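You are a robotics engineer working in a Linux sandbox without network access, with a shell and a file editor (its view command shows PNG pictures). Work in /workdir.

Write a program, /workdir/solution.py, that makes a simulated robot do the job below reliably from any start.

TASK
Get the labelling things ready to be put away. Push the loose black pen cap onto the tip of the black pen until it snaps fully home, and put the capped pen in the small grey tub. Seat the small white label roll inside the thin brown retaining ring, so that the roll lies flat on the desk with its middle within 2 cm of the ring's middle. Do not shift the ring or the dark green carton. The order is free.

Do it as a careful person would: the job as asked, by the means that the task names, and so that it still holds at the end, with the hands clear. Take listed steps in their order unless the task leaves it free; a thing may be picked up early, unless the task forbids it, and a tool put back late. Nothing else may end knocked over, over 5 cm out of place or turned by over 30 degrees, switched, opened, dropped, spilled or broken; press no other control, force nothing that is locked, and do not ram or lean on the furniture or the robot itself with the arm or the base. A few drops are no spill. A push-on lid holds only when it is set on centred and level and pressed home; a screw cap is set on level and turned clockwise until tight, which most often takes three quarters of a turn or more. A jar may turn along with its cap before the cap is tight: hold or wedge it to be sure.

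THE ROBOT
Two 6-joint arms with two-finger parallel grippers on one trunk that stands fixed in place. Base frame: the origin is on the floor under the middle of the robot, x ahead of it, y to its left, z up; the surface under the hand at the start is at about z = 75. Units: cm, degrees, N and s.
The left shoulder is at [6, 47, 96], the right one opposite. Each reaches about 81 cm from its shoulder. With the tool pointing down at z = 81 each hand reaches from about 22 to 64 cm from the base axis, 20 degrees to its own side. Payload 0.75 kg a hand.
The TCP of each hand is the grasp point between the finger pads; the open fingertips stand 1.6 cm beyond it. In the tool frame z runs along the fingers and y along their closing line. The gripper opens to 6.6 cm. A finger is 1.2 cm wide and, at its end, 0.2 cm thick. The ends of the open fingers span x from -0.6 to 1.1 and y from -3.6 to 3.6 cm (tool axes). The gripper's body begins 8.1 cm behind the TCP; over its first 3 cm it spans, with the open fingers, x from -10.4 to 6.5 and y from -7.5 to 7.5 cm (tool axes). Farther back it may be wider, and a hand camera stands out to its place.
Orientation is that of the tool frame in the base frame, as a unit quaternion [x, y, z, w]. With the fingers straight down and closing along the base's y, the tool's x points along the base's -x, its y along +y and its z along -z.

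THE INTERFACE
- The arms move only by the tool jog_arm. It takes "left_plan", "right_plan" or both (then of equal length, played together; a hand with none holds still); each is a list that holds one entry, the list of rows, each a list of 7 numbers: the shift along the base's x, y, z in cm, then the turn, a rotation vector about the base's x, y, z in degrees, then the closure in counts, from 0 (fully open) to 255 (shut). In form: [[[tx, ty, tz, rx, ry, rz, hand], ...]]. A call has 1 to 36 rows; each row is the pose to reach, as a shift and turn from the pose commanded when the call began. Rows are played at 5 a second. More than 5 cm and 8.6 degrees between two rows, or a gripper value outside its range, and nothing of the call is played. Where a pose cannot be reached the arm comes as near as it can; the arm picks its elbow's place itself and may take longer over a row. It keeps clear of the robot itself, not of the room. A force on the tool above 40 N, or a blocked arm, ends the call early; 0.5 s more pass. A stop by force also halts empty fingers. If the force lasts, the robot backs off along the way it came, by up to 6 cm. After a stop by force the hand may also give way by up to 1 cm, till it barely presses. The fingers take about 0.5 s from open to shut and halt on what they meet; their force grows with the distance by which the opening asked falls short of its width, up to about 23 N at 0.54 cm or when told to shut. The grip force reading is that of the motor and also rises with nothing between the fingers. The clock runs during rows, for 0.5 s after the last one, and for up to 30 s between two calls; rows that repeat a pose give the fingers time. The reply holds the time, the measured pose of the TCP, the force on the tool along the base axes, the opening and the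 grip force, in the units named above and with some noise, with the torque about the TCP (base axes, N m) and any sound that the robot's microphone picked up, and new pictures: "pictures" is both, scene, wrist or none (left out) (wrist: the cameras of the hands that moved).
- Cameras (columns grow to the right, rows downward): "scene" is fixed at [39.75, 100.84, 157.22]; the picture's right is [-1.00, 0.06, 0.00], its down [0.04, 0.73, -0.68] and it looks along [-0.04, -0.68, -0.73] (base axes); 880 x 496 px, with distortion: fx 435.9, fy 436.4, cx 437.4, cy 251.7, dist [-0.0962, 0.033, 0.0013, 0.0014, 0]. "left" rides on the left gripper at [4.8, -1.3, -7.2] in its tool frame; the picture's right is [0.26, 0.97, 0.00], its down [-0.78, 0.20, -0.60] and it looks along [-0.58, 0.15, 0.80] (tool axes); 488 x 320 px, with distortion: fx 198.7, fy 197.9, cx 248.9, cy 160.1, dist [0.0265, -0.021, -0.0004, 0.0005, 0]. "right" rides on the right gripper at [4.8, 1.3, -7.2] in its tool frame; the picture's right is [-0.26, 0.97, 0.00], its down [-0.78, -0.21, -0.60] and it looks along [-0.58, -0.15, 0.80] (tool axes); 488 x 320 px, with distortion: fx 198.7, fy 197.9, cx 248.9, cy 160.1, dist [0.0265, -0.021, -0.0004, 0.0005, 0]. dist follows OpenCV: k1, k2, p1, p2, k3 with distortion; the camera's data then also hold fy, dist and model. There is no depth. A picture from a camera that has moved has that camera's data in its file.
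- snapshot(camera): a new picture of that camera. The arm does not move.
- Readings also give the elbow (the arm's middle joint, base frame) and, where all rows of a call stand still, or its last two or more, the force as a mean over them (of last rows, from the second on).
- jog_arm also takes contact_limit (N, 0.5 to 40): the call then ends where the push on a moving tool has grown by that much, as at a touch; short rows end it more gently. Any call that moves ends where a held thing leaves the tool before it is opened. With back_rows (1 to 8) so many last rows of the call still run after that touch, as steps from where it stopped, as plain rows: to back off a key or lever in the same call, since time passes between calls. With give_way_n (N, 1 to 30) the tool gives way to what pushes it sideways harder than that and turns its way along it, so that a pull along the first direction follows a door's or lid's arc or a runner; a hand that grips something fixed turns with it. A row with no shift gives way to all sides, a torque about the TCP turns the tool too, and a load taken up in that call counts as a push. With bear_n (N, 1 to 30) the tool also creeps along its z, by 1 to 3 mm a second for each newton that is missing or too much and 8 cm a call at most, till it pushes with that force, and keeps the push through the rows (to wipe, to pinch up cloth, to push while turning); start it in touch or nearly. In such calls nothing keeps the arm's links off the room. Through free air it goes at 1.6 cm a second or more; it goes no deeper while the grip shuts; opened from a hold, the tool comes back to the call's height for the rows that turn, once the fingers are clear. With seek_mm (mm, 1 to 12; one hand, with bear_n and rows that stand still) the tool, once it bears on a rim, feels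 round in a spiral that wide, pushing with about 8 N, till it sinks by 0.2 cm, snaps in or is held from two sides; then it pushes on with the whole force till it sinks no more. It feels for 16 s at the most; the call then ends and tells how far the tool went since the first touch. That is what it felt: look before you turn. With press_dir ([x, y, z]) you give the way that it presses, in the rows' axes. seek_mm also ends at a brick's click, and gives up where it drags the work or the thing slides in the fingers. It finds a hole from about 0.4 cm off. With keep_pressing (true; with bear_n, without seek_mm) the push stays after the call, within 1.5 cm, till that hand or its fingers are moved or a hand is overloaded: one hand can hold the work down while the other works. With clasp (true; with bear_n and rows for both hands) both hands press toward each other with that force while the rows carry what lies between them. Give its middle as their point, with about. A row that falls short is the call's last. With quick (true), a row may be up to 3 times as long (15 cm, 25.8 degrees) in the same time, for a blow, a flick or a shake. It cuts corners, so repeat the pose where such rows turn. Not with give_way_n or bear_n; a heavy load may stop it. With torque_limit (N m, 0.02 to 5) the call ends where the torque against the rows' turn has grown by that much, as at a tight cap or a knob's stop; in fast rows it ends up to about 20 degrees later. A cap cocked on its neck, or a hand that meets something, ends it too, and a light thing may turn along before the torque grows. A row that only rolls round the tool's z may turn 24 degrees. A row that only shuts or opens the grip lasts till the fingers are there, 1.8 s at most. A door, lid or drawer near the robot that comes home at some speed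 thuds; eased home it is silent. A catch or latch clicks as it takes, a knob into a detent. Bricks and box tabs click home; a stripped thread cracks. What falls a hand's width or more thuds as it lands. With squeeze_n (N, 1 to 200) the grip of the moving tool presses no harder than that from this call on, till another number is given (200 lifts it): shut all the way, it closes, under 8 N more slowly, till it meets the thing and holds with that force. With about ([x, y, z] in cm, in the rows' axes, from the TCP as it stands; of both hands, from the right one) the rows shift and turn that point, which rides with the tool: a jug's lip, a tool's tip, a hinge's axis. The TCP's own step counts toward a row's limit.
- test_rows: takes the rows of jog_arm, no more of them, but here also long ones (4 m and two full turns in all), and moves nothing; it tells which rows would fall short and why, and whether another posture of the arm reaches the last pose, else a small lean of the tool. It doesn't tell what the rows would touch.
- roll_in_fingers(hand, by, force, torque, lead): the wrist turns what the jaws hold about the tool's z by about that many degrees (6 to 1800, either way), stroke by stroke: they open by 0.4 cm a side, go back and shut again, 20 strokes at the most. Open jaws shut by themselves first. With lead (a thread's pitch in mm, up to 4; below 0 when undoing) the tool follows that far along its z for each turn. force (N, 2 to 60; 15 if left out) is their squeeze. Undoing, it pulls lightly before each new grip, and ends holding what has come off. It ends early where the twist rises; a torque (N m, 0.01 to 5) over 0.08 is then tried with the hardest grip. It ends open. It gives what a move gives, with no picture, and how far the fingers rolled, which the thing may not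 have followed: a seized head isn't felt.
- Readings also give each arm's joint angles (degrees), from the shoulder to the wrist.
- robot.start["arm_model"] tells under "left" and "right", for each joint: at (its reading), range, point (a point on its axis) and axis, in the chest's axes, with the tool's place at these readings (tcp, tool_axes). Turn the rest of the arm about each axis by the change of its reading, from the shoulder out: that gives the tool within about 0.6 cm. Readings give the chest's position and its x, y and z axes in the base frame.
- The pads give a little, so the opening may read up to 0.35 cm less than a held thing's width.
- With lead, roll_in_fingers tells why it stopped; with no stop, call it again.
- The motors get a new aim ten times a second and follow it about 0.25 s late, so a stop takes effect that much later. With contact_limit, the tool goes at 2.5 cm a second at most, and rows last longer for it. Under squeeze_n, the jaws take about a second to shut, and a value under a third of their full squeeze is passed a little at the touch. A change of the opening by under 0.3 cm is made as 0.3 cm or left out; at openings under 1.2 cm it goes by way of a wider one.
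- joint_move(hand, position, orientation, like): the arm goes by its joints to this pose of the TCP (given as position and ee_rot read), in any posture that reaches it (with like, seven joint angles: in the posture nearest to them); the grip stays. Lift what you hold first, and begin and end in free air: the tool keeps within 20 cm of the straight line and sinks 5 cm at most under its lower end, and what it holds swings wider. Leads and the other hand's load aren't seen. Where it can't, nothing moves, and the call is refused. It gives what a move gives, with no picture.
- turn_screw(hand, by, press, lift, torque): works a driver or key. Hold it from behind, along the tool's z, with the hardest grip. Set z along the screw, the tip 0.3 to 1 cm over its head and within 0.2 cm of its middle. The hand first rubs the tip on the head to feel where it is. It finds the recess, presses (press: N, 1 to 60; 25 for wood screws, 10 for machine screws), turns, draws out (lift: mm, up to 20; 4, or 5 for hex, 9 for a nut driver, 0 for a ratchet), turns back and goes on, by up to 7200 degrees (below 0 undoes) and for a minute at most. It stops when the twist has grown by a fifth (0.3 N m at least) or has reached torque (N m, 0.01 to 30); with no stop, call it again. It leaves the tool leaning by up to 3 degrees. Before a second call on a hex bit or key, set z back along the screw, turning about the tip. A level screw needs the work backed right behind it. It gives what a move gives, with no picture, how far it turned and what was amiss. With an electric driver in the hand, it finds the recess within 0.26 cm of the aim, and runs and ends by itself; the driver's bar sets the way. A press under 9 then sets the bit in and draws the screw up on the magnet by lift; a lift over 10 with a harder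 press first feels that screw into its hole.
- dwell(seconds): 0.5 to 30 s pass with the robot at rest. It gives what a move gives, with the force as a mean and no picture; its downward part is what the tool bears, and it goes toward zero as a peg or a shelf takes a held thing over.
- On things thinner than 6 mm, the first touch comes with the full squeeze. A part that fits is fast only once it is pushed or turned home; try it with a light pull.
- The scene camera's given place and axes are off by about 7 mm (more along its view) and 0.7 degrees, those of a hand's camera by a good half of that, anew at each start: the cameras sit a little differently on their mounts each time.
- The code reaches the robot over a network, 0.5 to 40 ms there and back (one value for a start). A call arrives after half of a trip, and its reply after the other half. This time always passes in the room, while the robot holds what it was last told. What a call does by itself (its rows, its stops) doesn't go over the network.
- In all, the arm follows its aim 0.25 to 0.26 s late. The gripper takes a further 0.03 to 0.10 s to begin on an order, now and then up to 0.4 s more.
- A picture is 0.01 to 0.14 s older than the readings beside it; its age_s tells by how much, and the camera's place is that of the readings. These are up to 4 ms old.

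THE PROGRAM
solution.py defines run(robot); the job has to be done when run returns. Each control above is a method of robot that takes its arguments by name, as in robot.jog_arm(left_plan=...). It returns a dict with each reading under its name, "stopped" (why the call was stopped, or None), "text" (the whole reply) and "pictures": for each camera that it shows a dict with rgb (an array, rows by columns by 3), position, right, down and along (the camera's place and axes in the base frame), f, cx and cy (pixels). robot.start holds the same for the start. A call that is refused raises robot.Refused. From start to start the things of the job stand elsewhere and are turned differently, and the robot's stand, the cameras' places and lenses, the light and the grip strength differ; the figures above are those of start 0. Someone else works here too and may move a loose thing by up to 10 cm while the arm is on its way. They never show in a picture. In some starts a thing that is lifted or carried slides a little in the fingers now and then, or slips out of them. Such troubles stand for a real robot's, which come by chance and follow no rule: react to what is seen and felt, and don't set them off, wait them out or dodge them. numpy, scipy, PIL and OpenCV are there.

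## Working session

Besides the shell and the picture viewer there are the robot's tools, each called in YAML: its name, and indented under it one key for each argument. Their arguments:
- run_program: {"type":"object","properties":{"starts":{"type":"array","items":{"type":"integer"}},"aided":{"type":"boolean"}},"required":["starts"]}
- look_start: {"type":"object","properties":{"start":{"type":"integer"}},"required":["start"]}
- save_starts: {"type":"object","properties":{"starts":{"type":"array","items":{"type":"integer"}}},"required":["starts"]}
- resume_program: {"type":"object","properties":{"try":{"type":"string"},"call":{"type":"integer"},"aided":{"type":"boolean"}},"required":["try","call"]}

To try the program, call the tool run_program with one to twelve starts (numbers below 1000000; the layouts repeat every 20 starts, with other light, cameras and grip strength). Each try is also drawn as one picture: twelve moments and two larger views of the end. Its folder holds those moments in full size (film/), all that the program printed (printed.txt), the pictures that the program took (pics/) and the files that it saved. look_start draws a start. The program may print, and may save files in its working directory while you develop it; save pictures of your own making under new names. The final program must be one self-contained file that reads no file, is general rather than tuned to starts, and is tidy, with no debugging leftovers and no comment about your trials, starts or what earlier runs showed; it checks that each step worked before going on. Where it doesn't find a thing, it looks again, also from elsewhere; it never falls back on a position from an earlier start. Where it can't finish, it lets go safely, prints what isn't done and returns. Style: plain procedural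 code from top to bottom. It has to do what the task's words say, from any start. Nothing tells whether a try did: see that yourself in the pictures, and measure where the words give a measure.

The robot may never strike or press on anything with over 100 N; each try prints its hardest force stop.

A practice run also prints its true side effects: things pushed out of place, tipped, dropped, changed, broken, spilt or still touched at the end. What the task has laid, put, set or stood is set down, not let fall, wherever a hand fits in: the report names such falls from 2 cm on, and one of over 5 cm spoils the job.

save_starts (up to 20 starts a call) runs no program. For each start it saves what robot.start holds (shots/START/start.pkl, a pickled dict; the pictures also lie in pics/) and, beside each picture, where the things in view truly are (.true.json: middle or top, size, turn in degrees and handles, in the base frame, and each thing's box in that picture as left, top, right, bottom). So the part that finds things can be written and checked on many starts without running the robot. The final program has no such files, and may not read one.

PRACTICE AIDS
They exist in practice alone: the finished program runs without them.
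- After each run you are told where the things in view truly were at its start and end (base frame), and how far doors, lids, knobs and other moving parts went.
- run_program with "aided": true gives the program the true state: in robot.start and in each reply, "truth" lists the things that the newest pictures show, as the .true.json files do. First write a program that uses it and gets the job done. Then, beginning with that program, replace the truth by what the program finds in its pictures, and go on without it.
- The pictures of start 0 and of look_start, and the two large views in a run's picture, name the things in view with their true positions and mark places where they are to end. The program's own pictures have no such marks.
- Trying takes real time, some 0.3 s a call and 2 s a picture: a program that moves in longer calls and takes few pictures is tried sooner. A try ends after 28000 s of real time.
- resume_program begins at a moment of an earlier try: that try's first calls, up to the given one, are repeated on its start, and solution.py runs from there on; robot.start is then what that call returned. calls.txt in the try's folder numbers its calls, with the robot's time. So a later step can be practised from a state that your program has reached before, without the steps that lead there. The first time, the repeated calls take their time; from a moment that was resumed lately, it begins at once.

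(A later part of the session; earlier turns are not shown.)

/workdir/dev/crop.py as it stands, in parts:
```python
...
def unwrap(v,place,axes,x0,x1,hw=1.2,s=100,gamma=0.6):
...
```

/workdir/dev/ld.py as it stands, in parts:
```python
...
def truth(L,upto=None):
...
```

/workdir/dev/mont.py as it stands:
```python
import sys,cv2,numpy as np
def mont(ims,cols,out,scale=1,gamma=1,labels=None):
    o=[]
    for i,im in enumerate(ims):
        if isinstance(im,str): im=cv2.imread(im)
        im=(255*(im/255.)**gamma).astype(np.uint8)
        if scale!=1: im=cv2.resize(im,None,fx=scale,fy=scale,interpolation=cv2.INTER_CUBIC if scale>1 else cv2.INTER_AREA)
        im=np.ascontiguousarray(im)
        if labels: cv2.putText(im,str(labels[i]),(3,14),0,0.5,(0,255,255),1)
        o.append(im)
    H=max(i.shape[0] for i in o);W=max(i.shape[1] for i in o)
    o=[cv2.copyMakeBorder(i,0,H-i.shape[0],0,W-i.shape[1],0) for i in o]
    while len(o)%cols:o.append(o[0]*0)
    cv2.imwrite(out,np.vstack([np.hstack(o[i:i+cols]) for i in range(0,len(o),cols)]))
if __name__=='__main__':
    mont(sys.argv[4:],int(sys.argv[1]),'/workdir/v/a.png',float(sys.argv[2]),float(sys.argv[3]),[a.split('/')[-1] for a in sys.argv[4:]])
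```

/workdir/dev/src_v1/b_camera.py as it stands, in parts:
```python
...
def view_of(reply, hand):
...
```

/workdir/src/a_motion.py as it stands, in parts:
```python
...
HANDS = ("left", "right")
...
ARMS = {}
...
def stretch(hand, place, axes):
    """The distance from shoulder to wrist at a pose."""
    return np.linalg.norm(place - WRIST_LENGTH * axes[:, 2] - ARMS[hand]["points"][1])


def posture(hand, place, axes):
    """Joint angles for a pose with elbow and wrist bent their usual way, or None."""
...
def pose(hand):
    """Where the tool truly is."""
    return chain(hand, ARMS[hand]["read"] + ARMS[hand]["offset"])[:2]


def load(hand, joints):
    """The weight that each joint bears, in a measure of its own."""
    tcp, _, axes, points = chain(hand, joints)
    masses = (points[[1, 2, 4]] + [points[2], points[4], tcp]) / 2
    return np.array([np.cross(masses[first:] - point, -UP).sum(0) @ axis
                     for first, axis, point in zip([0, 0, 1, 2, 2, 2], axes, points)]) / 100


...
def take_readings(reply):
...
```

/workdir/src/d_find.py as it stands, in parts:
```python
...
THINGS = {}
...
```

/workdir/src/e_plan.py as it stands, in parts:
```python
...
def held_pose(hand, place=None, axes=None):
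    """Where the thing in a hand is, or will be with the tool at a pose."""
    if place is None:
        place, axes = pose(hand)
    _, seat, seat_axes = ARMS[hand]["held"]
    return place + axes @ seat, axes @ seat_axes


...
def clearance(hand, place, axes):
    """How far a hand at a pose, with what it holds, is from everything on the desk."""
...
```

```bash
cd /workdir && cat src/h_join.py src/i_jobs.py; cat dev/build.py dev/sum.sh; ls dev
```

```text
# ------------------------------------------------------------------- joining

JOIN_AT = np.array([44.0, 3.0, 94.0])
# The hands roll apart about the rods' line, so that their cameras see it from two sides.
JOIN_ROLLS = {"left": (-52, -44, -36), "right": (-28, -22, -16, -10)}
# For each rod: the edges and the play that the camera of its own hand measures, then those for the other hand.
GAUGES = {"pen": (nose_edges, [0.2, 0.02, 0.02, 0, 0.1, 1.0], front_edges, [0.3, 0.3, 0.3, 0, 2, 2]),
          "cap": (shell_edges, [0.2, 0.08, 0.02, 0, 0.1, 1.5], mouth_edges, [0.3, 0.3, 0.3, 0, 0.1, 0.1])}


def join_pose(hand, gap):
    """The tool's pose that holds a rod level and points it at the other rod across a gap."""
    name, seat, seat_axes = ARMS[hand]["held"]
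    end = seat + seat_axes[:, 0] * (TIP if name == "pen" else MOUTH)
    tilt = np.degrees(np.arctan2(seat_axes[2, 0], seat_axes[0, 0]))
    for roll in JOIN_ROLLS[hand]:
        tool = lean(-90 * SIDE[hand], tilt, roll, True)
        places = [JOIN_AT + [0, SIDE[hand] * apart / 2, 0] - tool @ end for apart in (gap, -2, 10)]
        if all(posture(hand, place, tool) is not None for place in places):
            return places[0], tool
    raise Trouble(f"the {name} cannot be held up for joining")


def gauge(views, hand):
    """Measure a rod in its hand with both cameras. Tells whether both saw it.

    Each view gives a plane that holds the rod's axis, so errors of the cameras' places shift both rods alike.
    """
    name, (place, axes) = ARMS[hand]["held"][0], held_pose(hand)
    own_edges, own_spread, edges, spread = GAUGES[name]
    fits = {hand: fit_edges([views[hand]], own_edges, place, axes, own_spread)}
    fits[other(hand)] = fit_edges([views[other(hand)]], edges, *fits[hand][:2], spread)
    end = SHOULDER if name == "pen" else MOUTH
    sights = {by: fit[0] + end * fit[1][:, 0] - views[by]["eye"] for by, fit in fits.items()}
    normals = {by: unit(np.cross(sights[by], fit[1][:, 0])) for by, fit in fits.items()}
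    axis = unit(np.cross(*normals.values()))
    axis *= np.sign(axis @ axes[:, 0])
    reach = (views["left"]["eye"] - views["right"]["eye"]) @ normals["left"] / (sights["right"] @ normals["left"])
    place = views["right"]["eye"] + reach * sights["right"] - end * axis
    note("gauge", name, *[x for fit in fits.values() for x in fit[2:]], "moved", (place - held_pose(hand)[0]) @ axes, np.degrees(axis @ axes)[1:])
    if min(fit[2] for fit in fits.values()) < 0.3:
        return False
    hold(hand, name, place, turn(np.degrees(np.cross(axes[:, 0], axis))) @ axes)
    return True


def gauge_rods(robot, hands):
    views = {hand: look(robot, hand) for hand in HANDS}
    return all([gauge(views, hand) for hand in hands])


def misfit():
    """How far along the pen the cap's mouth is, and the shift that puts the pen's axis through its middle."""
    (pen, pen_axes), (cap, cap_axes) = held_pose("left"), held_pose("right")
    mouth = cap + MOUTH * cap_axes[:, 0] - pen
    return mouth @ pen_axes[:, 0], mouth - pen_axes[:, 0] * (mouth @ pen_axes[:, 0])


def pen_at(depth):
    """The left tool's pose that has the pen on the cap's axis, with the mouth at a place along the pen."""
    pen_axes, (cap, cap_axes) = held_pose("left")[1], held_pose("right")
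    axes = turn(np.degrees(np.cross(pen_axes[:, 0], -cap_axes[:, 0]))) @ pen_axes
    return tool_for("left", cap + (depth + MOUTH) * cap_axes[:, 0], axes)


def thread(robot):
    """Steer the pen's nose into the cap in small steps. Tells whether it went in."""
    axis, step = held_pose("left")[1][:, 0], 0.15
    aimed = misfit()[0]
    while aimed > SHOULDER - 1.5:
        depth, aside = misfit()
        note("thread", depth, aside, aimed)
        if depth < SHOULDER + 0.2:
            return True
        nudge(robot, {"left": axis * step + aside * 0.7})
        aimed -= step
    return False


def snapped():
    return any("snap" in sound for sound in HEARD)


def press(robot):
    """Push pen and cap together with a growing force. Tells whether they snapped home."""
    axis, first = held_pose("left")[1][:, 0], misfit()[0]
    starts = {hand: pose(hand)[0] for hand in HANDS}
    for force in np.arange(1.5, 15.1, 1.5):
        last = snapped() or misfit()[0] < SHOULDER - 0.35
        ahead = axis * ((first - misfit()[0]) / 2 + 0.08)
        shifts = {hand: 0.6 * (starts[hand] + SIDE[hand] * ahead - pose(hand)[0]) for hand in HANDS}
        nudge(robot, shifts, axis * force)
        note("press", force, *misfit(), shifts["left"], shifts["right"])
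        if last:
            break
    nudge(robot, {hand: np.zeros(3) for hand in HANDS})
    return snapped() and misfit()[0] < SHOULDER + 0.2


def join(robot):
    """Push the cap in the right hand onto the pen in the left. Tells whether it is fast."""
    for hand in reversed(HANDS):
        travel(robot, hand, *join_pose(hand, 10))
    settle(robot, {hand: join_pose(hand, 3) for hand in HANDS}, 0.25)
    gauge_rods(robot, ["left"])
    settle(robot, {hand: join_pose(hand, 1) for hand in HANDS}, 0.15)
    for _ in range(4):
        relax(robot, "right")
        for depth in (TIP + 0.7, TIP + 0.4):
            seen = gauge_rods(robot, HANDS)
            settle(robot, {"left": pen_at(depth)}, 0.1, 3)
        if not seen:
            break
        HEARD.clear()
        if thread(robot) and press(robot):
            return True
        look(robot, "right")
        # Drawing back is also a light pull, which a cap that is fast withstands.
        glide(robot, {"left": pen_at(TIP + 0.7)}, 2)
        note("back", *misfit())
        if misfit()[0] < SHOULDER + 0.15:
            return True
    glide(robot, {hand: join_pose(hand, 10) for hand in HANDS})
    return False


def leave_cap(robot):
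    """Take the right hand off the cap, which the pen now carries."""
    for hand in HANDS:
        relax(robot, hand)
    ARMS["right"]["held"] = None
    set_gap(robot, "right", GRIPS["cap"][0])
    place, axes = pose("right")
    glide(robot, {"right": (place - axes[:, 2] * 3, axes)}, 4)
    look(robot, "right")
    glide(robot, {"right": (place - axes[:, 2] * 3 - [0, 6, 0], axes)})


# ---------------------------------------------------------------------- jobs

# The capped pen is longer than the tub's floor, so it leans from corner to corner.
PEN_SLOPE = 24.0
TUB_CORNER = np.array([5.5, 4.05, -5.25])
# How far the roll's middle may be from the ring's before the roll touches the ring.
ROLL_PLAY = 0.55


def cap_pen(robot):
    for _ in range(4):
        for name, hand in OWNER.items():
            if not ARMS[hand]["held"]:
                fetch(robot, name, join_grasp)
        if all(ARMS[hand]["held"] for hand in HANDS):
            break
    if not join(robot):
        empty_hands(robot)
        raise Trouble("the cap does not snap on")


def pen_in_tub(hand, name):
    """The tool's pose that holds the pen in the tub with its cap in a corner."""
    place, axes = THINGS[name]
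    poses = []
    for x, y, roll in itertools.product((-1, 1), (-1, 1), (0, -15, 15, -30, 30)):
        corner = axes @ (TUB_CORNER * [x, y, 1])
        pen_axes = turn(UP * heading_of(corner)) @ turn([0, PEN_SLOPE, 0]) @ turn(AXIS * roll)
        poses.append((*tool_for(hand, place + corner - pen_axes[:, 0] * CAPPED_END, pen_axes), abs(roll) / 15))
    return handiest(hand, poses, GRIPS["pen"][0])


def pen_is_in_tub(views):
    """Whether some views show the pen between two corners of the tub, or flat on its floor."""
    place, axes = THINGS["tub"]
    for x, y in itertools.product((-1, 1), (-1, 1)):
        corner = axes @ (TUB_CORNER * [x, y, 1])
        pen_axes = turn(UP * heading_of(corner)) @ turn([0, PEN_SLOPE - 7, 0])
        pen, pen_axes, support, count = fit_edges(views, capped_edges, place + corner - pen_axes[:, 0] * CAPPED_END,
                                                  pen_axes, [0.4, 0.3, 0.4, 0, 3, 3])
        note("in tub", pen, support, count)
        if support > 0.5 and count > 80:
            THINGS["pen"] = pen, pen_axes
            LOST.discard("pen")
            return True
    return False


def stow_pen(robot):
    if ARMS["right"]["held"]:
        leave_cap(robot)
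    park(robot, "right")
    if not ARMS["left"]["held"]:
        set_gap(robot, "left", FULL_GAP)
        if pen_is_in_tub(views_over(robot, "left", THINGS["tub"][0], [(0, -4), (0, 4)])):
            return
        fetch(robot, "pen", any_grasp)
    goal = approach(robot, "left", "tub", pen_in_tub)
    if goal is None:
        raise Trouble("the tub is out of reach")
    place, axes = goal
    short = place - 1.5 * held_pose("left", place, axes)[1][:, 0]
    glide(robot, {"left": (short + UP * 6, axes)})
    settle(robot, {"left": (short, axes)}, 0.2, 5)
    settle(robot, {"left": goal}, 0.15, 2)
    note("tub", pose("left")[0] - place)
    release(robot, "left", 8)
    LOST.add("pen")
    if not pen_is_in_tub([look(robot, "left")]):
        raise Trouble("the pen is not seen in the tub")


def roll_in_ring(hand, name):
    """The tool's pose that has the roll flat on the desk in the ring's middle."""
    place = np.r_[THINGS[name][0][:2], desk_level() + ROLL_HEIGHT]
    heading = heading_of(held_pose(hand)[1][:, 0])
    poses = [(*tool_for(hand, place, turn(UP * (heading + about))), abs(about) / 90) for about in range(-180, 180, 15)]
    return handiest(hand, poses, GRIPS["roll"][0])


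def roll_is_in_ring(view):
    """Whether a view shows the roll flat, and clear of the ring all round."""
    roll, axes, support, _ = fit_edges([view], roll_edges, *THINGS["roll"], [0.4, 0.4, 0.2, 2, 2, 0])
    hide_roll(view, roll, axes)
    ring, _, ring_support, _ = fit_edges([view], ring_edges, *THINGS["ring"], [0.2, 0.2, 0.05, 0, 0, 0])
    note("seated", roll, axes[2, :2], support, ring, ring_support)
    THINGS["roll"] = roll, np.eye(3)
    return (support > 0.5 and ring_support > 0.3 and axes[2, 2] > np.cos(np.radians(4))
            and np.linalg.norm((roll - ring)[:2]) < ROLL_PLAY)


def seat_roll(robot):
    hand = next((hand for hand in HANDS if ARMS[hand]["held"]), None)
    hand = hand or next((hand for hand in reversed(HANDS) if take(robot, hand, "roll", roll_grasp)), None)
    if hand is None:
        raise Trouble("the roll is out of reach")
    goal = approach(robot, hand, "ring", roll_in_ring)
    if goal is None:
        set_down(robot, hand)
        raise Trouble("the ring is out of reach")
    lower(robot, hand, *goal, 0.7)
    release(robot, hand)
    if not roll_is_in_ring(look(robot, hand)):
        raise Trouble("the roll is not flat inside the ring")


def empty_hands(robot):
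    for hand in HANDS:
        if ARMS[hand]["held"]:
            set_down(robot, hand)


def clear_hands(robot):
    for hand in HANDS:
        park(robot, hand)


def attempt(robot, step):
    """Try a step, and again from wherever a trouble has left things. Tells whether it was done."""
    for _ in range(5):
        try:
            step(robot)
            return True
        except (Trouble, robot.Refused) as trouble:
            note("TROUBLE", step.__name__, trouble)
            print(f"{step.__name__}: {trouble}")
    return False


def run(robot):
    set_up(robot)
    capped = stowed = seated = False
    if attempt(robot, survey):
        capped = attempt(robot, cap_pen)
        stowed = capped and attempt(robot, stow_pen)
        seated = attempt(robot, empty_hands) and attempt(robot, seat_roll)
        attempt(robot, empty_hands)
        attempt(robot, clear_hands)
    for done, job in (capped, "cap the pen"), (stowed, "put the pen in the tub"), (seated, "seat the roll in the ring"):
        print(("done: " if done else "NOT DONE: ") + job)
"""build.py [extra.py] [run call]: dev build into solution.py"""
import sys,glob,pickle,base64
s=''.join(open(f).read() for f in sorted(glob.glob('/workdir/src/*.py')))
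a=sys.argv[1:]
if a and a[0].endswith('.py'): s+='\n'+open(a.pop(0)).read()
if a:
    L=pickle.load(open(a[0]+'/log.pkl','rb')); e=L[int(a[1])]; print(e[0],e[3]['stack'])
    s+="\n_STATE=%r\n"%base64.b64encode(pickle.dumps(e[3]['state'])).decode()
s+=open('/workdir/dev/harness.py').read()
open('/workdir/solution.py','w').write(s); compile(s,'s','exec')
#!/bin/bash
# sum.sh run : short summary of the notes
for d in /workdir/runs/$1_*; do echo "== $(basename $d) threads $(grep -c thread $d/notes.txt | tr '\n' ' ')"; grep -B1 "heard: snap" $d/notes.txt | grep -v REPLY | cut -c1-40; grep -E "TROUBLE|REPLY|search|back|seated|Traceback|Error|cpu|gap" $d/notes.txt | grep -v "heard: snap" | grep -v "stops so far" | uniq | head -25 | cut -c1-${2:-170}; done
an1.py
an10.py
an11.py
an12.py
an13.py
an14.py
an15.py
an16.py
an17.py
an18.py
an19.py
an2.py
an20.py
an21.py
an22.py
an23.py
an24.py
an3.py
an4.py
an5.py
an6.py
an7.py
an8.py
an9.py
ba.py
base.py
build.py
chk.py
crop.py
fing.py
geo.py
harness.py
kin.py
ld.py
mont.py
show.py
src_v1
sum.sh
t1.py
t2.py
t3.py
t4.py
t5.py
t6.py
```

```bash
cd /workdir && cat dev/harness.py dev/ld.py dev/show.py dev/crop.py; cat dev/an18.py; cat dev/an22.py; ls runs | tail -20
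```

```text
# ---- dev harness
import pickle as _pk, time as _tm, traceback as _tb, copy as _cp, sys as _sys
_LOG=[]
_NOTES=open('notes.txt','w')
def note(*a):
    print(len(_LOG)-1,*[np.round(x,2).tolist() if isinstance(x,(np.ndarray,float,np.floating)) else x for x in a],file=_NOTES,flush=True)
class _Rec:
    def __init__(s,r): s.r=r; s.start=r.start; s.Refused=r.Refused; _LOG.append(('start',{},r.start,dict(stack=[],state=_cp.deepcopy((ARMS,THINGS)),lost=set(LOST))))
    def __getattr__(s,n):
        def f(**kw):
            o=getattr(s.r,n)(**kw)
            fr=_sys._getframe(1); st=[]
            while fr and fr.f_code.co_name!='run': st.append(fr.f_code.co_name); fr=fr.f_back
            _LOG.append((n,kw,o,dict(stack=st[::-1],state=_cp.deepcopy((ARMS,THINGS)),lost=set(LOST),cal={h:(ARMS[h]['offset'].copy(),ARMS[h]['mount'].copy()) for h in HANDS})))
            extra=[l for l in o['text'].split('\n') if not l.startswith(('time','left','right','chest','taken','stops so','stopped'))]
            if o['stopped'] or extra: note('REPLY',n,'/'.join(st[::-1]),o['stopped'],extra)
            return o
        return f
_run=run
def run(robot):
    if '_STATE' in globals():
        import base64
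        a,t=_pk.loads(base64.b64decode(_STATE)); ARMS.update(a); THINGS.update(t)
    try: _run(_Rec(robot))
    except Exception: note(_tb.format_exc()); raise
    finally: _pk.dump(_LOG,open('log.pkl','wb')); note('cpu',_tm.process_time())
import pickle,sys,glob,numpy as np,cv2
np.set_printoptions(precision=2,suppress=True,linewidth=200)
def note(*a): print(*[np.round(x,2).tolist() if isinstance(x,(np.ndarray,float,np.floating)) else x for x in a])
for _f in sorted(glob.glob('/workdir/src/*.py')): exec(compile(open(_f).read(),_f,'exec'))
from mont import mont
class R0: pass
def load_run(path,cal=True):
    L=pickle.load(open(path+'/log.pkl','rb')); r=R0(); r.start=L[0][2]; set_up(r)
    if cal:
        for h in HANDS: ARMS[h]['offset'],ARMS[h]['mount']=L[-1][3]['cal'][h]
    V=[]
    for i,(n,kw,o,ex) in enumerate(L):
        if 'left_ee_rot' in o: take_readings(o)
        if n=='snapshot' and kw['camera'] in HANDS:
            v=view_of(o,kw['camera']); v['call']=i; v['stack']=ex['stack']; v['truth']=o.get('truth'); V.append(v)
    return L,V
NAMES={'carton':'sealed cragfil carton','tub':'desk waste tub','roll':'small label roll','ring':'brown rubber band','pen':'gel pen','cap':'pen cap'}
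def truth(L,upto=None):
    T={}
    for l in L[:upto]:
        for x in l[2].get('truth') or []: T[x['name']]=x
    out={}
    for k,n in NAMES.items():
        if n in T: out[k]=np.array(T[n]['centre'])+[0,0,{'carton':5.15,'tub':3,'roll':1.8}.get(k,0)],T[n].get('yaw',0),T[n].get('tilt',0)
    return out
import sys; sys.path.insert(0,'/workdir/dev')
from ld import *
L,V=load_run(sys.argv[1]); a,b=int(sys.argv[2]),int(sys.argv[3]); cols=int(sys.argv[4]) if len(sys.argv)>4 else 3
sc=float(sys.argv[5]) if len(sys.argv)>5 else 1
ims=[]
def box(v,im,c,s,yaw,col):
    R=turn([0,0,yaw]); P=np.array(list(itertools.product([-.5,.5],repeat=3)))*s@R.T+c
    for i in range(8):
        for j in range(i):
            if bin(i^j).count('1')==1:
                q=project(v,np.linspace(P[i],P[j],12))
                for x in q: 
                    if abs(x).max()<2000: cv2.circle(im,tuple(np.round(x*16).astype(int)),8,col,-1,16,4)
for v in V[a:b]:
    im=np.ascontiguousarray(v['rgb'][...,::-1]).copy()
    if len(sys.argv)>6:
        cs,_=cv2.findContours(1-v['free'],cv2.RETR_LIST,cv2.CHAIN_APPROX_NONE); cv2.drawContours(im,cs,-1,(255,0,255),1)
        for t in v['truth'] or []:
            if t['name'] in ('sealed cragfil carton',): box(v,im,np.array(t['centre']),np.array(t['size']),t['yaw'],(0,0,255))
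    ims.append(im)
mont(ims,cols,'/workdir/v/a.png',sc,0.8,[f"{a+i} {v['hand'][0]} c{v['call']}" for i,v in enumerate(V[a:b])])
print(len(V))
from ld import *
def crop(v,c,r,size=400,gamma=0.6):
    x,y=c; s=size/(2*r)
    M=np.array([[s,0,size/2-s*x],[0,s,size/2-s*y]])
    im=cv2.warpAffine(np.ascontiguousarray(v['rgb'][...,::-1]),M,(size,size),flags=cv2.INTER_CUBIC)
    return (255*(im/255.)**gamma).astype(np.uint8),M
def draw(v,edges,place,axes,size=400,r=None,gamma=0.6):
    px,_,_=contour(v,edges,place,axes)
    if len(px)==0: return np.zeros((size,size,3),np.uint8)
    c=(px.max(0)+px.min(0))/2; r=r or max(25,(px.max(0)-px.min(0)).max()*0.6)
    im,M=crop(v,c,r,size,gamma)
    for q in px@M[:,:2].T+M[:,2]: cv2.circle(im,tuple(np.round(q*16).astype(int)),18,(0,0,255),-1,16,4)
    return im
def unwrap(v,place,axes,x0,x1,hw=1.2,s=100,gamma=0.6):
    a=axes[:,0]; u=unit(np.cross(a,v['eye']-place))
    X,Y=np.meshgrid(np.arange(x0,x1,1/s),np.arange(-hw,hw,1/s))
    p=project(v,place+X[...,None]*a+Y[...,None]*u).astype(np.float32)
    im=cv2.remap(np.ascontiguousarray(v['rgb'][...,::-1]),p[...,0],p[...,1],cv2.INTER_CUBIC)
    im=(255*(im/255.)**gamma).astype(np.uint8)
    for x in np.arange(np.ceil(x0*2)/2,x1,0.5):
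        for y in (-1,-0.5,0,0.5,1): cv2.circle(im,(int(round((x-x0)*s)),int(round((y+hw)*s))),2 if x%1==0 else 1,(0,255,255) if x else (0,0,255),-1)
    return im
from crop import *
run=sys.argv[1]
L=pickle.load(open(run+'/log.pkl','rb')); ims={'left':[],'right':[]}
for i,(n,kw,o,ex) in enumerate(L):
    if n=='snapshot' and kw['camera'] in HANDS and i>=int(sys.argv[2]) and (len(sys.argv)<4 or i<=int(sys.argv[3])):
        a,t=ex['state']; ARMS.update(a); v=view_of(o,kw['camera'])
        h=kw['camera']
        c=project(v,v['tcp']+v['tool']@([-2.0,0,3.5] if h=='left' else [-0.8,0,2.3]))
        im,M=crop(v,c+[0,-25],75,300,0.55); cv2.putText(im,str(i),(3,14),0,0.5,(0,255,255),1); ims[h].append(im)
out=[]
n=max(len(ims['left']),len(ims['right']))
for k in range(0,n,5):
    for h in HANDS:
        row=ims[h][k:k+5]; out+=row+[np.zeros((300,300,3),np.uint8)]*(5-len(row))
mont(out,5,'/workdir/v/a.png')
from crop import *
run=sys.argv[1]
L=pickle.load(open(run+'/log.pkl','rb')); ims=[]
for i in map(int,sys.argv[2:]):
    ARMS.update(L[i][3]['state'][0])
    for h in HANDS: print(ARMS[h]['held'][1],ARMS[h]['held'][2][:,0]); centre_in_fingers(h)
    views={L[k][1]['camera']:view_of(L[k][2],L[k][1]['camera']) for k in (i-1,i)}
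    for rep in range(2):
        out=[]; note(gauge_views(views,out),*misfit())
    ims+=[draw(v,e,p,a,400,None,0.55) for v,e,p,a in out]
mont(ims,4,'/workdir/v/a.png')
008_start0
008_start10
008_start14
008_start18
008_start5
009_start5
010_start5
011_start5
012_start5
013_start5
014_start5
015_start5
016_start5
017_start5
018_start0
018_start10
018_start11
018_start14
018_start18
018_start8
```

```bash
cd /workdir && cut -c1-200 runs/018_start10/notes.txt | head -120; echo; cut -c1-200 runs/018_start11/notes.txt | head -60
```

```text
25 [61, 52, 55, 64, 36, 19, 60, 36, 0, 12, 89, 71, 66, 62, 46, 72]
25 carton [53.99, -4.77, 85.01] 0.09
25 tub [47.39, 18.12, 80.6] 152.4
25 roll [58.92, -27.81, 78.35] -0.0
25 ring [43.07, -39.11, 74.79] 0.0
25 pen [57.95, -0.33, 85.37] 0.35
25 cap [53.56, -8.52, 85.71] 90.52
28 grasp 0 45 -20 True 0.16
34 seen pen [57.86, -0.81, 85.34] 0.29
34 grasp 0 45 -20 True 0.16
40 down [0.07, -0.02, 0.08]
41 shows pen False
42 gap pen 0.83
46 grasp 0 45 0 True 0.4
52 seen cap [53.7, -8.58, 85.38] 88.99
52 grasp 0 45 0 True 0.4
57 down [0.0, 0.04, 0.06]
58 shows cap False
59 gap cap 1.12
65 gauge pen 0.57 51 0.78 50 moved [-0.25, 0.02, 0.15] [-0.17, -0.1]
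70 gauge pen 0.57 51 0.73 78 moved [0.1, 0.0, 0.02] [-0.38, -0.54]
70 gauge cap 0.62 32 0.89 24 moved [-0.17, -0.03, 0.42] [-0.01, 0.0]
73 gauge pen 0.6 51 0.72 81 moved [0.04, -0.0, -0.01] [-0.27, 0.07]
73 gauge cap 0.52 32 0.9 24 moved [0.03, -0.01, 0.09] [-0.15, -0.0]
75 thread 6.77 [0.08, -0.0, 0.1] 6.77
76 thread 6.79 [0.08, -0.0, 0.19] 6.62
77 thread 6.54 [-0.07, 0.0, -0.01] 6.47
78 thread 6.36 [-0.02, 0.0, -0.02] 6.32
79 thread 6.26 [-0.01, -0.0, 0.03] 6.17
80 thread 6.07 [0.11, -0.0, 0.02] 6.02
81 thread 5.95 [-0.01, 0.0, -0.01] 5.87
82 thread 5.73 [-0.02, 0.0, -0.01] 5.72
83 thread 5.64 [0.08, -0.0, -0.0] 5.57
84 thread 5.45 [-0.05, 0.0, -0.02] 5.42
85 thread 5.39 [0.04, -0.0, 0.02] 5.27
86 thread 5.14 [-0.04, 0.0, 0.03] 5.12
87 press 1.5 5.13 [-0.02, 0.0, 0.06] [-0.0, -0.05, 0.0] [0.0, 0.05, -0.0]
88 press 3.0 5.14 [-0.02, 0.0, 0.04] [-0.01, -0.05, 0.02] [-0.02, 0.05, 0.0]
89 press 4.5 5.13 [0.0, -0.0, 0.02] [-0.02, -0.07, 0.04] [-0.03, 0.03, 0.04]
90 REPLY jog_arm attempt/cap_pen/join/press/nudge/play None ['heard: snap']
90 press 6.0 5.05 [-0.01, 0.0, 0.15] [-0.03, -0.07, 0.04] [-0.05, 0.02, 0.04]
91 press 7.5 5.05 [-0.01, 0.0, 0.12] [-0.05, -0.08, 0.02] [-0.06, 0.02, -0.05]
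111 search tub [47.58, 18.03, 80.78] 152.51
120 TROUBLE stow_pen the left hand has no way to [44. 27. 93.]
120 TROUBLE stow_pen the left hand has no way to [38. 19. 93.]
120 TROUBLE stow_pen the left hand has no way to [38. 19. 93.]
120 TROUBLE stow_pen the left hand has no way to [38. 19. 93.]
120 TROUBLE stow_pen the left hand has no way to [38. 19. 93.]
120 TROUBLE empty_hands the left hand has no way to [53. -2. 90.]
120 TROUBLE empty_hands the left hand has no way to [53. -2. 90.]
120 TROUBLE empty_hands the left hand has no way to [53. -2. 90.]
120 TROUBLE empty_hands the left hand has no way to [53. -2. 90.]
120 TROUBLE empty_hands the left hand has no way to [53. -2. 90.]
120 TROUBLE empty_hands the left hand has no way to [53. -2. 90.]
120 TROUBLE empty_hands the left hand has no way to [53. -2. 90.]
120 TROUBLE empty_hands the left hand has no way to [53. -2. 90.]
120 TROUBLE empty_hands the left hand has no way to [53. -2. 90.]
120 TROUBLE empty_hands the left hand has no way to [53. -2. 90.]
120 TROUBLE clear_hands the left hand has no way to [ 42.  30. 100.]
120 TROUBLE clear_hands the left hand has no way to [ 42.  30. 100.]
120 TROUBLE clear_hands the left hand has no way to [ 42.  30. 100.]
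120 TROUBLE clear_hands the left hand has no way to [ 42.  30. 100.]
120 TROUBLE clear_hands the left hand has no way to [ 42.  30. 100.]
120 cpu 27.4

25 [66, 51, 73, 70, 44, 23, 66, 37, 7, 3, 117, 95, 63, 48, 75, 62]
25 carton [52.92, -0.5, 84.98] -0.56
25 tub [46.25, 16.86, 80.56] 48.92
25 roll [55.74, -11.82, 78.38] 0.0
25 ring [50.12, -32.24, 74.74] 0.01
25 pen [56.85, 3.56, 85.65] -0.74
25 cap [52.73, -4.27, 85.55] 90.44
28 grasp 0 45 0 True 0.4
34 seen pen [56.83, 3.53, 85.45] -0.49
34 grasp 0 45 0 True 0.4
39 down [-0.05, -0.05, -0.04]
40 shows pen False
41 gap pen 0.87
45 grasp 0 45 0 True 0.4
52 seen cap [52.72, -4.09, 85.58] 89.64
52 grasp 0 45 0 True 0.4
57 down [-0.0, 0.03, 0.04]
58 shows cap False
59 gap cap 1.11
65 gauge pen 0.65 50 0.76 39 moved [-0.34, 0.02, 0.21] [0.62, 1.05]
70 gauge pen 0.62 50 0.59 64 moved [0.01, 0.02, 0.26] [-0.64, -2.27]
70 gauge cap 0.66 31 0.75 24 moved [-0.12, -0.03, 0.13] [-0.37, 0.0]
74 gauge pen 0.73 50 0.6 69 moved [-0.02, 0.0, 0.03] [0.14, -0.46]
74 gauge cap 0.7 30 0.79 24 moved [0.02, 0.0, -0.01] [0.25, -0.0]
81 thread 6.77 [-0.12, -0.0, 0.04] 6.77
82 thread 6.6 [-0.06, -0.0, 0.03] 6.62
83 thread 6.46 [-0.07, -0.0, -0.1] 6.47
84 thread 6.25 [0.13, -0.0, -0.06] 6.32
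85 thread 6.13 [0.08, -0.0, 0.06] 6.17
86 thread 5.92 [-0.07, 0.0, 0.02] 6.02
87 thread 5.76 [0.01, -0.0, -0.06] 5.87
88 thread 5.71 [-0.02, 0.0, -0.01] 5.72
89 thread 5.7 [-0.03, 0.0, 0.01] 5.57
90 thread 5.7 [0.0, 0.0, 0.02] 5.42
91 thread 5.7 [0.02, -0.0, 0.02] 5.27
92 thread 5.69 [0.03, -0.0, 0.03] 5.12
93 thread 5.68 [0.05, -0.0, 0.01] 4.97
94 thread 5.69 [0.02, -0.0, 0.02] 4.82
95 thread 5.66 [0.04, 0.0, 0.07] 4.67
96 thread 5.64 [0.04, 0.0, 0.07] 4.52
97 thread 5.69 [0.03, -0.0, -0.0] 4.37
98 thread 5.67 [0.04, -0.0, 0.01] 4.22
99 thread 5.27 [-0.01, -0.0, -0.11] 4.07
100 REPLY jog_arm attempt/cap_pen/join/press/nudge/play None ['heard: snap']
100 press 1.5 5.16 [-0.01, -0.0, -0.08] [-0.0, -0.05, 0.0] [0.0, 0.05, -0.0]
101 press 3.0 5.15 [-0.0, -0.0, -0.09] [-0.04, -0.05, 0.01] [-0.04, 0.05, 0.01]
116 seen tub [46.06, 16.94, 80.63] 49.41
121 tub [0.08, -0.12, 0.05]
125 in tub [46.13, 18.69, 77.95] 0.26 143
125 in tub [47.22, 17.08, 77.8] 0.65 192
134 seen roll [55.75, -11.77, 78.41] 0.0
144 down [0.16, 0.05, 0.09]
145 down [-0.02, -0.04, 0.07]
146 shows roll True
147 gap roll 2.88
150 roll in hand [-0.33, -0.06, 0.01] [-0.22, -0.01, 0.0] 0.7
150 TROUBLE seat_roll the right hand has no way to [ 50. -38.  87.]
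152 roll in hand [0.01, -0.01, -0.01] [-0.03, 0.1, -0.0] 0.71
152 TROUBLE seat_roll the right hand has no way to [ 50. -38.  87.]
154 roll in hand [-0.02, -0.0, 0.01] [-0.14, -0.61, -0.0] 0.73
```

```bash
cd /workdir/dev && cat > an25.py <<'EOF'
from ld import *
for run,i,h in ('../runs/018_start10',120,'left'),('../runs/018_start11',150,'right'):
    L=pickle.load(open(run+'/log.pkl','rb'))
    a,t=L[i][3]['state']; ARMS.update(a); THINGS.clear(); THINGS.update(t)
    print(ARMS[h]['read']+ARMS[h]['offset'], pose(h)[0], stretch(h,*pose(h)), posture(h,*pose(h)), clearance(h,*pose(h)))
    print(ARMS[h]['range'].T)
    for k in THINGS: print(k,THINGS[k][0], truth(L,i)[k][0])
    print([ (k,L[k][3]['stack'][-4:]) for k in range(i-6,i+1)])
EOF
python3 an25.py; python3 show.py ../runs/018_start10 28 40 4 0.8
```

```text
[  42.99    4.32  114.41   -4.99   36.3  -168.36] [38.11 18.47 92.97] 37.64808919331288 None 8.147657038005761
[[-175. -104.    2. -175. -105. -175.]
 [ 175.   70.  178.  175.  126.  175.]]
carton [53.93 -4.87 84.89] [53.1  -5.3  85.25]
tub [47.58 18.03 80.78] [46.5 18.  81. ]
roll [ 58.92 -27.81  78.35] [ 58.  -28.2  78.6]
ring [ 43.07 -39.11  74.79] [ 42.1 -39.5  75.1]
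[(114, ['stow_pen', 'approach', 'look_round', 'look']), (115, ['travel', 'swing', 'follow', 'play']), (116, ['stow_pen', 'approach', 'look_round', 'look']), (117, ['travel', 'swing', 'follow', 'play']), (118, ['stow_pen', 'approach', 'look_round', 'look']), (119, ['travel', 'swing', 'follow', 'play']), (120, ['search', 'views_over', 'look_round', 'look'])]
[  20.93   21.34  100.12   -4.8    47.32 -161.65] [ 49.38 -31.72  86.56] 43.27394142211579 [  20.93   21.34  100.12   -4.8    47.32 -161.65] 7.821192808754333
[[-175. -104.    2. -175. -105. -175.]
 [ 175.   70.  178.  175.  126.  175.]]
carton [52.91 -0.27 85.14] [53.    0.   85.25]
tub [46.06 16.94 80.63] [46.2 17.3 81. ]
ring [ 50.12 -32.24  74.74] [ 50.5 -31.9  75.1]
pen [47.22 17.08 77.8 ] [47.2 17.6 78.1]
[(144, ['lower', 'glide', 'follow', 'play']), (145, ['lower', 'glide', 'follow', 'play']), (146, ['seat_roll', '<genexpr>', 'take', 'look']), (147, ['<genexpr>', 'take', 'set_gap', 'play']), (148, ['rise', 'glide', 'follow', 'play']), (149, ['travel', 'swing', 'follow', 'play']), (150, ['seat_roll', 'approach', 'look_round', 'look'])]
40
```

View /workdir/v/a.png

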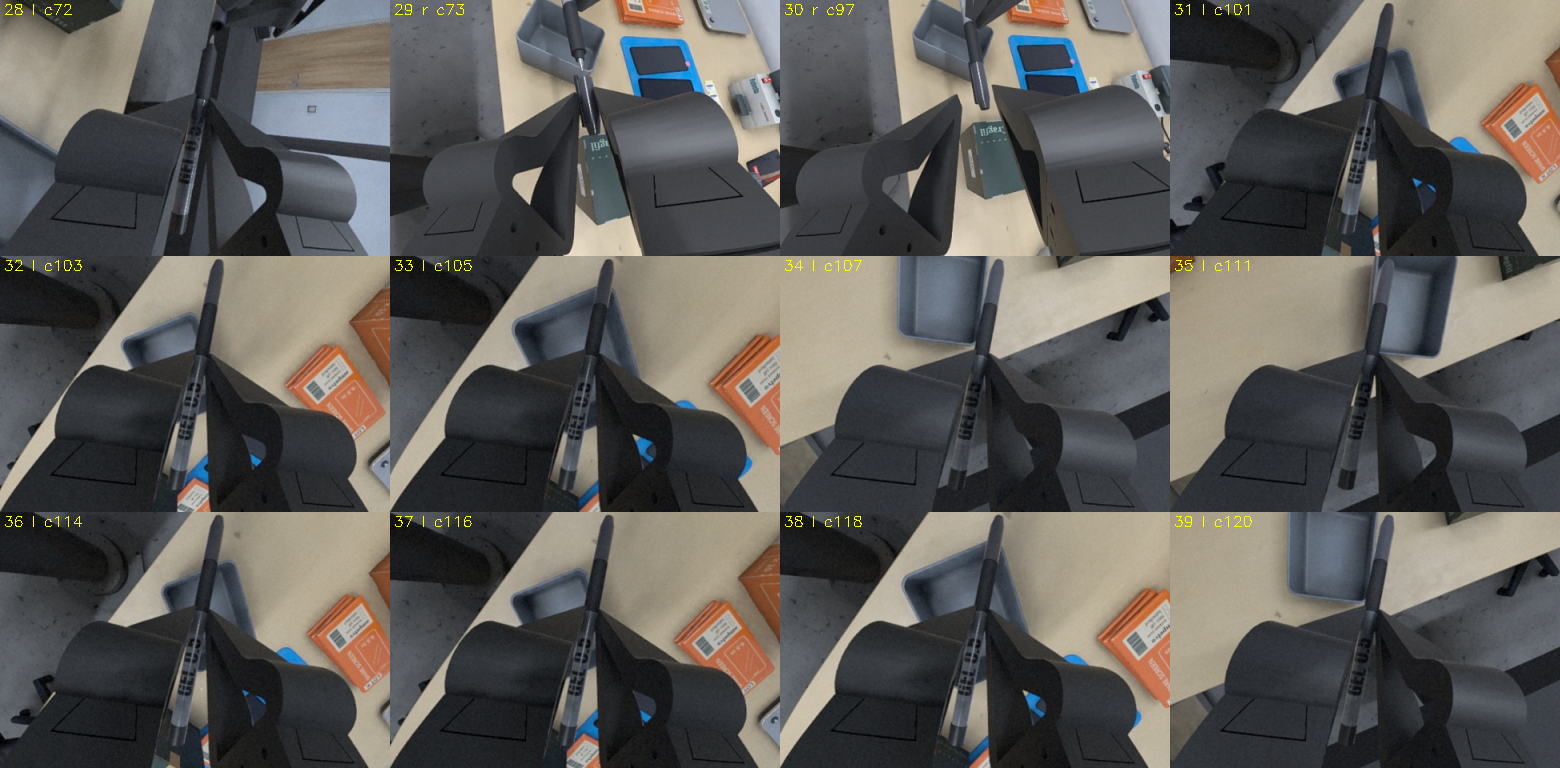

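```bash
cd /workdir/dev && cat > an26.py <<'EOF'
from crop import *
ims=[]
for run in sys.argv[1:]:
    L=pickle.load(open(run+'/log.pkl','rb'))
    idx=[i for i,l in enumerate(L) if l[0]=='snapshot' and l[1]['camera']=='right' and 'gauge_rods' in l[3]['stack']]
    if len(idx)<3: continue
    k=[i for i,l in enumerate(L) if l[0]=='snapshot' and l[1]['camera']=='right' and l[3]['stack'][-2:]==['take','look']][0]
    capax=L[k][3]['state'][1]['cap'][1]; ARMS.update(L[k][3]['state'][0]); tool=pose('right')[1]
    i=idx[2]
    ARMS.update(L[i+1][3]['state'][0]); ARMS.update({h:dict(ARMS[h]) for h in HANDS})
    take_readings(L[i][2]); v=view_of(L[i][2],'right')
    p,a=held_pose('right')
    print(run,i,'gap',ARMS['right']['gap'],'seat',ARMS['right']['held'][1],ARMS['right']['held'][2][:,0],'clip in tool',capax[:,1]@tool)
    ims.append(unwrap(v,p,a,-1.5,4.5,1.2,100,0.5))
mont(ims,3,'/workdir/v/a.png',0.85,1,[r[8:] for r in sys.argv[1:]])
EOF
python3 an26.py ../runs/017_start5 ../runs/018_start*
```

```text
Traceback (most recent call last):
  File "/workdir/dev/an26.py", line 11, in <module>
    take_readings(L[i][2]); v=view_of(L[i][2],'right')
    ~~~~~~~~~~~~~^^^^^^^^^
  File "/workdir/src/a_motion.py", line 160, in take_readings
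    axes = Rotation.from_quat(reply[hand + "_ee_rot"]).as_matrix()
                              ~~~~~^^^^^^^^^^^^^^^^^^
KeyError: 'left_ee_rot'
```

View /workdir/v/a.png

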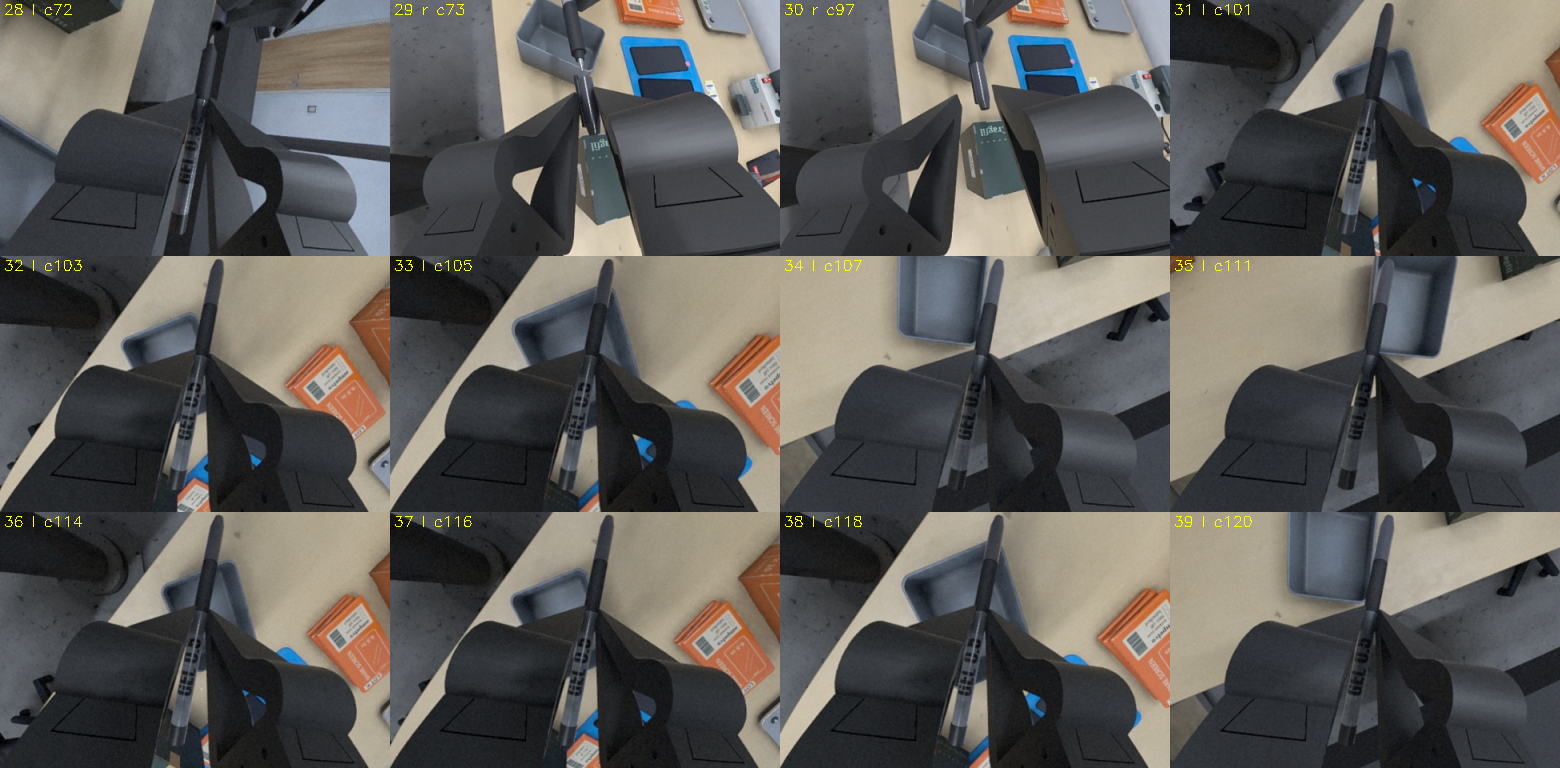

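```bash
cd /workdir/dev && cat > an26.py <<'EOF'
from crop import *
ims=[];names=[]
for run in sys.argv[1:]:
    L=pickle.load(open(run+'/log.pkl','rb'))
    idx=[i for i,l in enumerate(L) if l[0]=='snapshot' and l[1]['camera']=='right' and 'gauge_rods' in l[3]['stack']]
    if len(idx)<3: continue
    k=[i for i,l in enumerate(L) if l[0]=='snapshot' and l[1]['camera']=='right' and l[3]['stack'][-2:]==['take','look']][0]
    capax=L[k][3]['state'][1]['cap'][1]; ARMS.update(L[k][3]['state'][0]); tool=pose('right')[1]
    i=idx[2]
    ARMS.update(L[i][3]['state'][0])
    for h in HANDS: ARMS[h]['held']=L[i+1][3]['state'][0][h]['held']
    v=view_of(L[i][2],'right')
    p,a=held_pose('right')
    print(run,i,'gap',ARMS['right']['gap'],'seat',ARMS['right']['held'][1],ARMS['right']['held'][2][:,0],'clip in tool',capax[:,1]@tool)
    ims.append(unwrap(v,p,a,-1.5,4.5,1.2,100,0.5)); names.append(run[8:])
mont(ims,3,'/workdir/v/a.png',0.85,1,names)
EOF
python3 an26.py ../runs/017_start5 ../runs/018_start*
```

```text
../runs/017_start5 77 gap 1.14 seat [-0.12  0.19  1.02] [ 0.69 -0.01  0.72] clip in tool [-0.27 -0.93  0.26]
../runs/018_start0 75 gap 1.11 seat [0.14 0.07 0.98] [ 0.7  -0.03  0.71] clip in tool [-0.27 -0.93  0.26]
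../runs/018_start10 73 gap 1.12 seat [0.01 0.04 0.84] [0.7  0.   0.72] clip in tool [-0.27 -0.93  0.26]
../runs/018_start11 74 gap 1.11 seat [-0.07  0.03  1.15] [0.7  0.   0.72] clip in tool [-0.26 -0.93  0.26]
../runs/018_start14 73 gap 1.09 seat [0.06 0.14 0.9 ] [ 0.7  -0.01  0.72] clip in tool [-0.27 -0.93  0.26]
../runs/018_start18 75 gap 1.12 seat [0.21 0.02 0.97] [ 0.69 -0.02  0.72] clip in tool [-0.28 -0.92  0.26]
../runs/018_start8 81 gap 1.12 seat [ 0.13 -0.    0.87] [ 0.69 -0.03  0.72] clip in tool [-0.27 -0.93  0.26]
```

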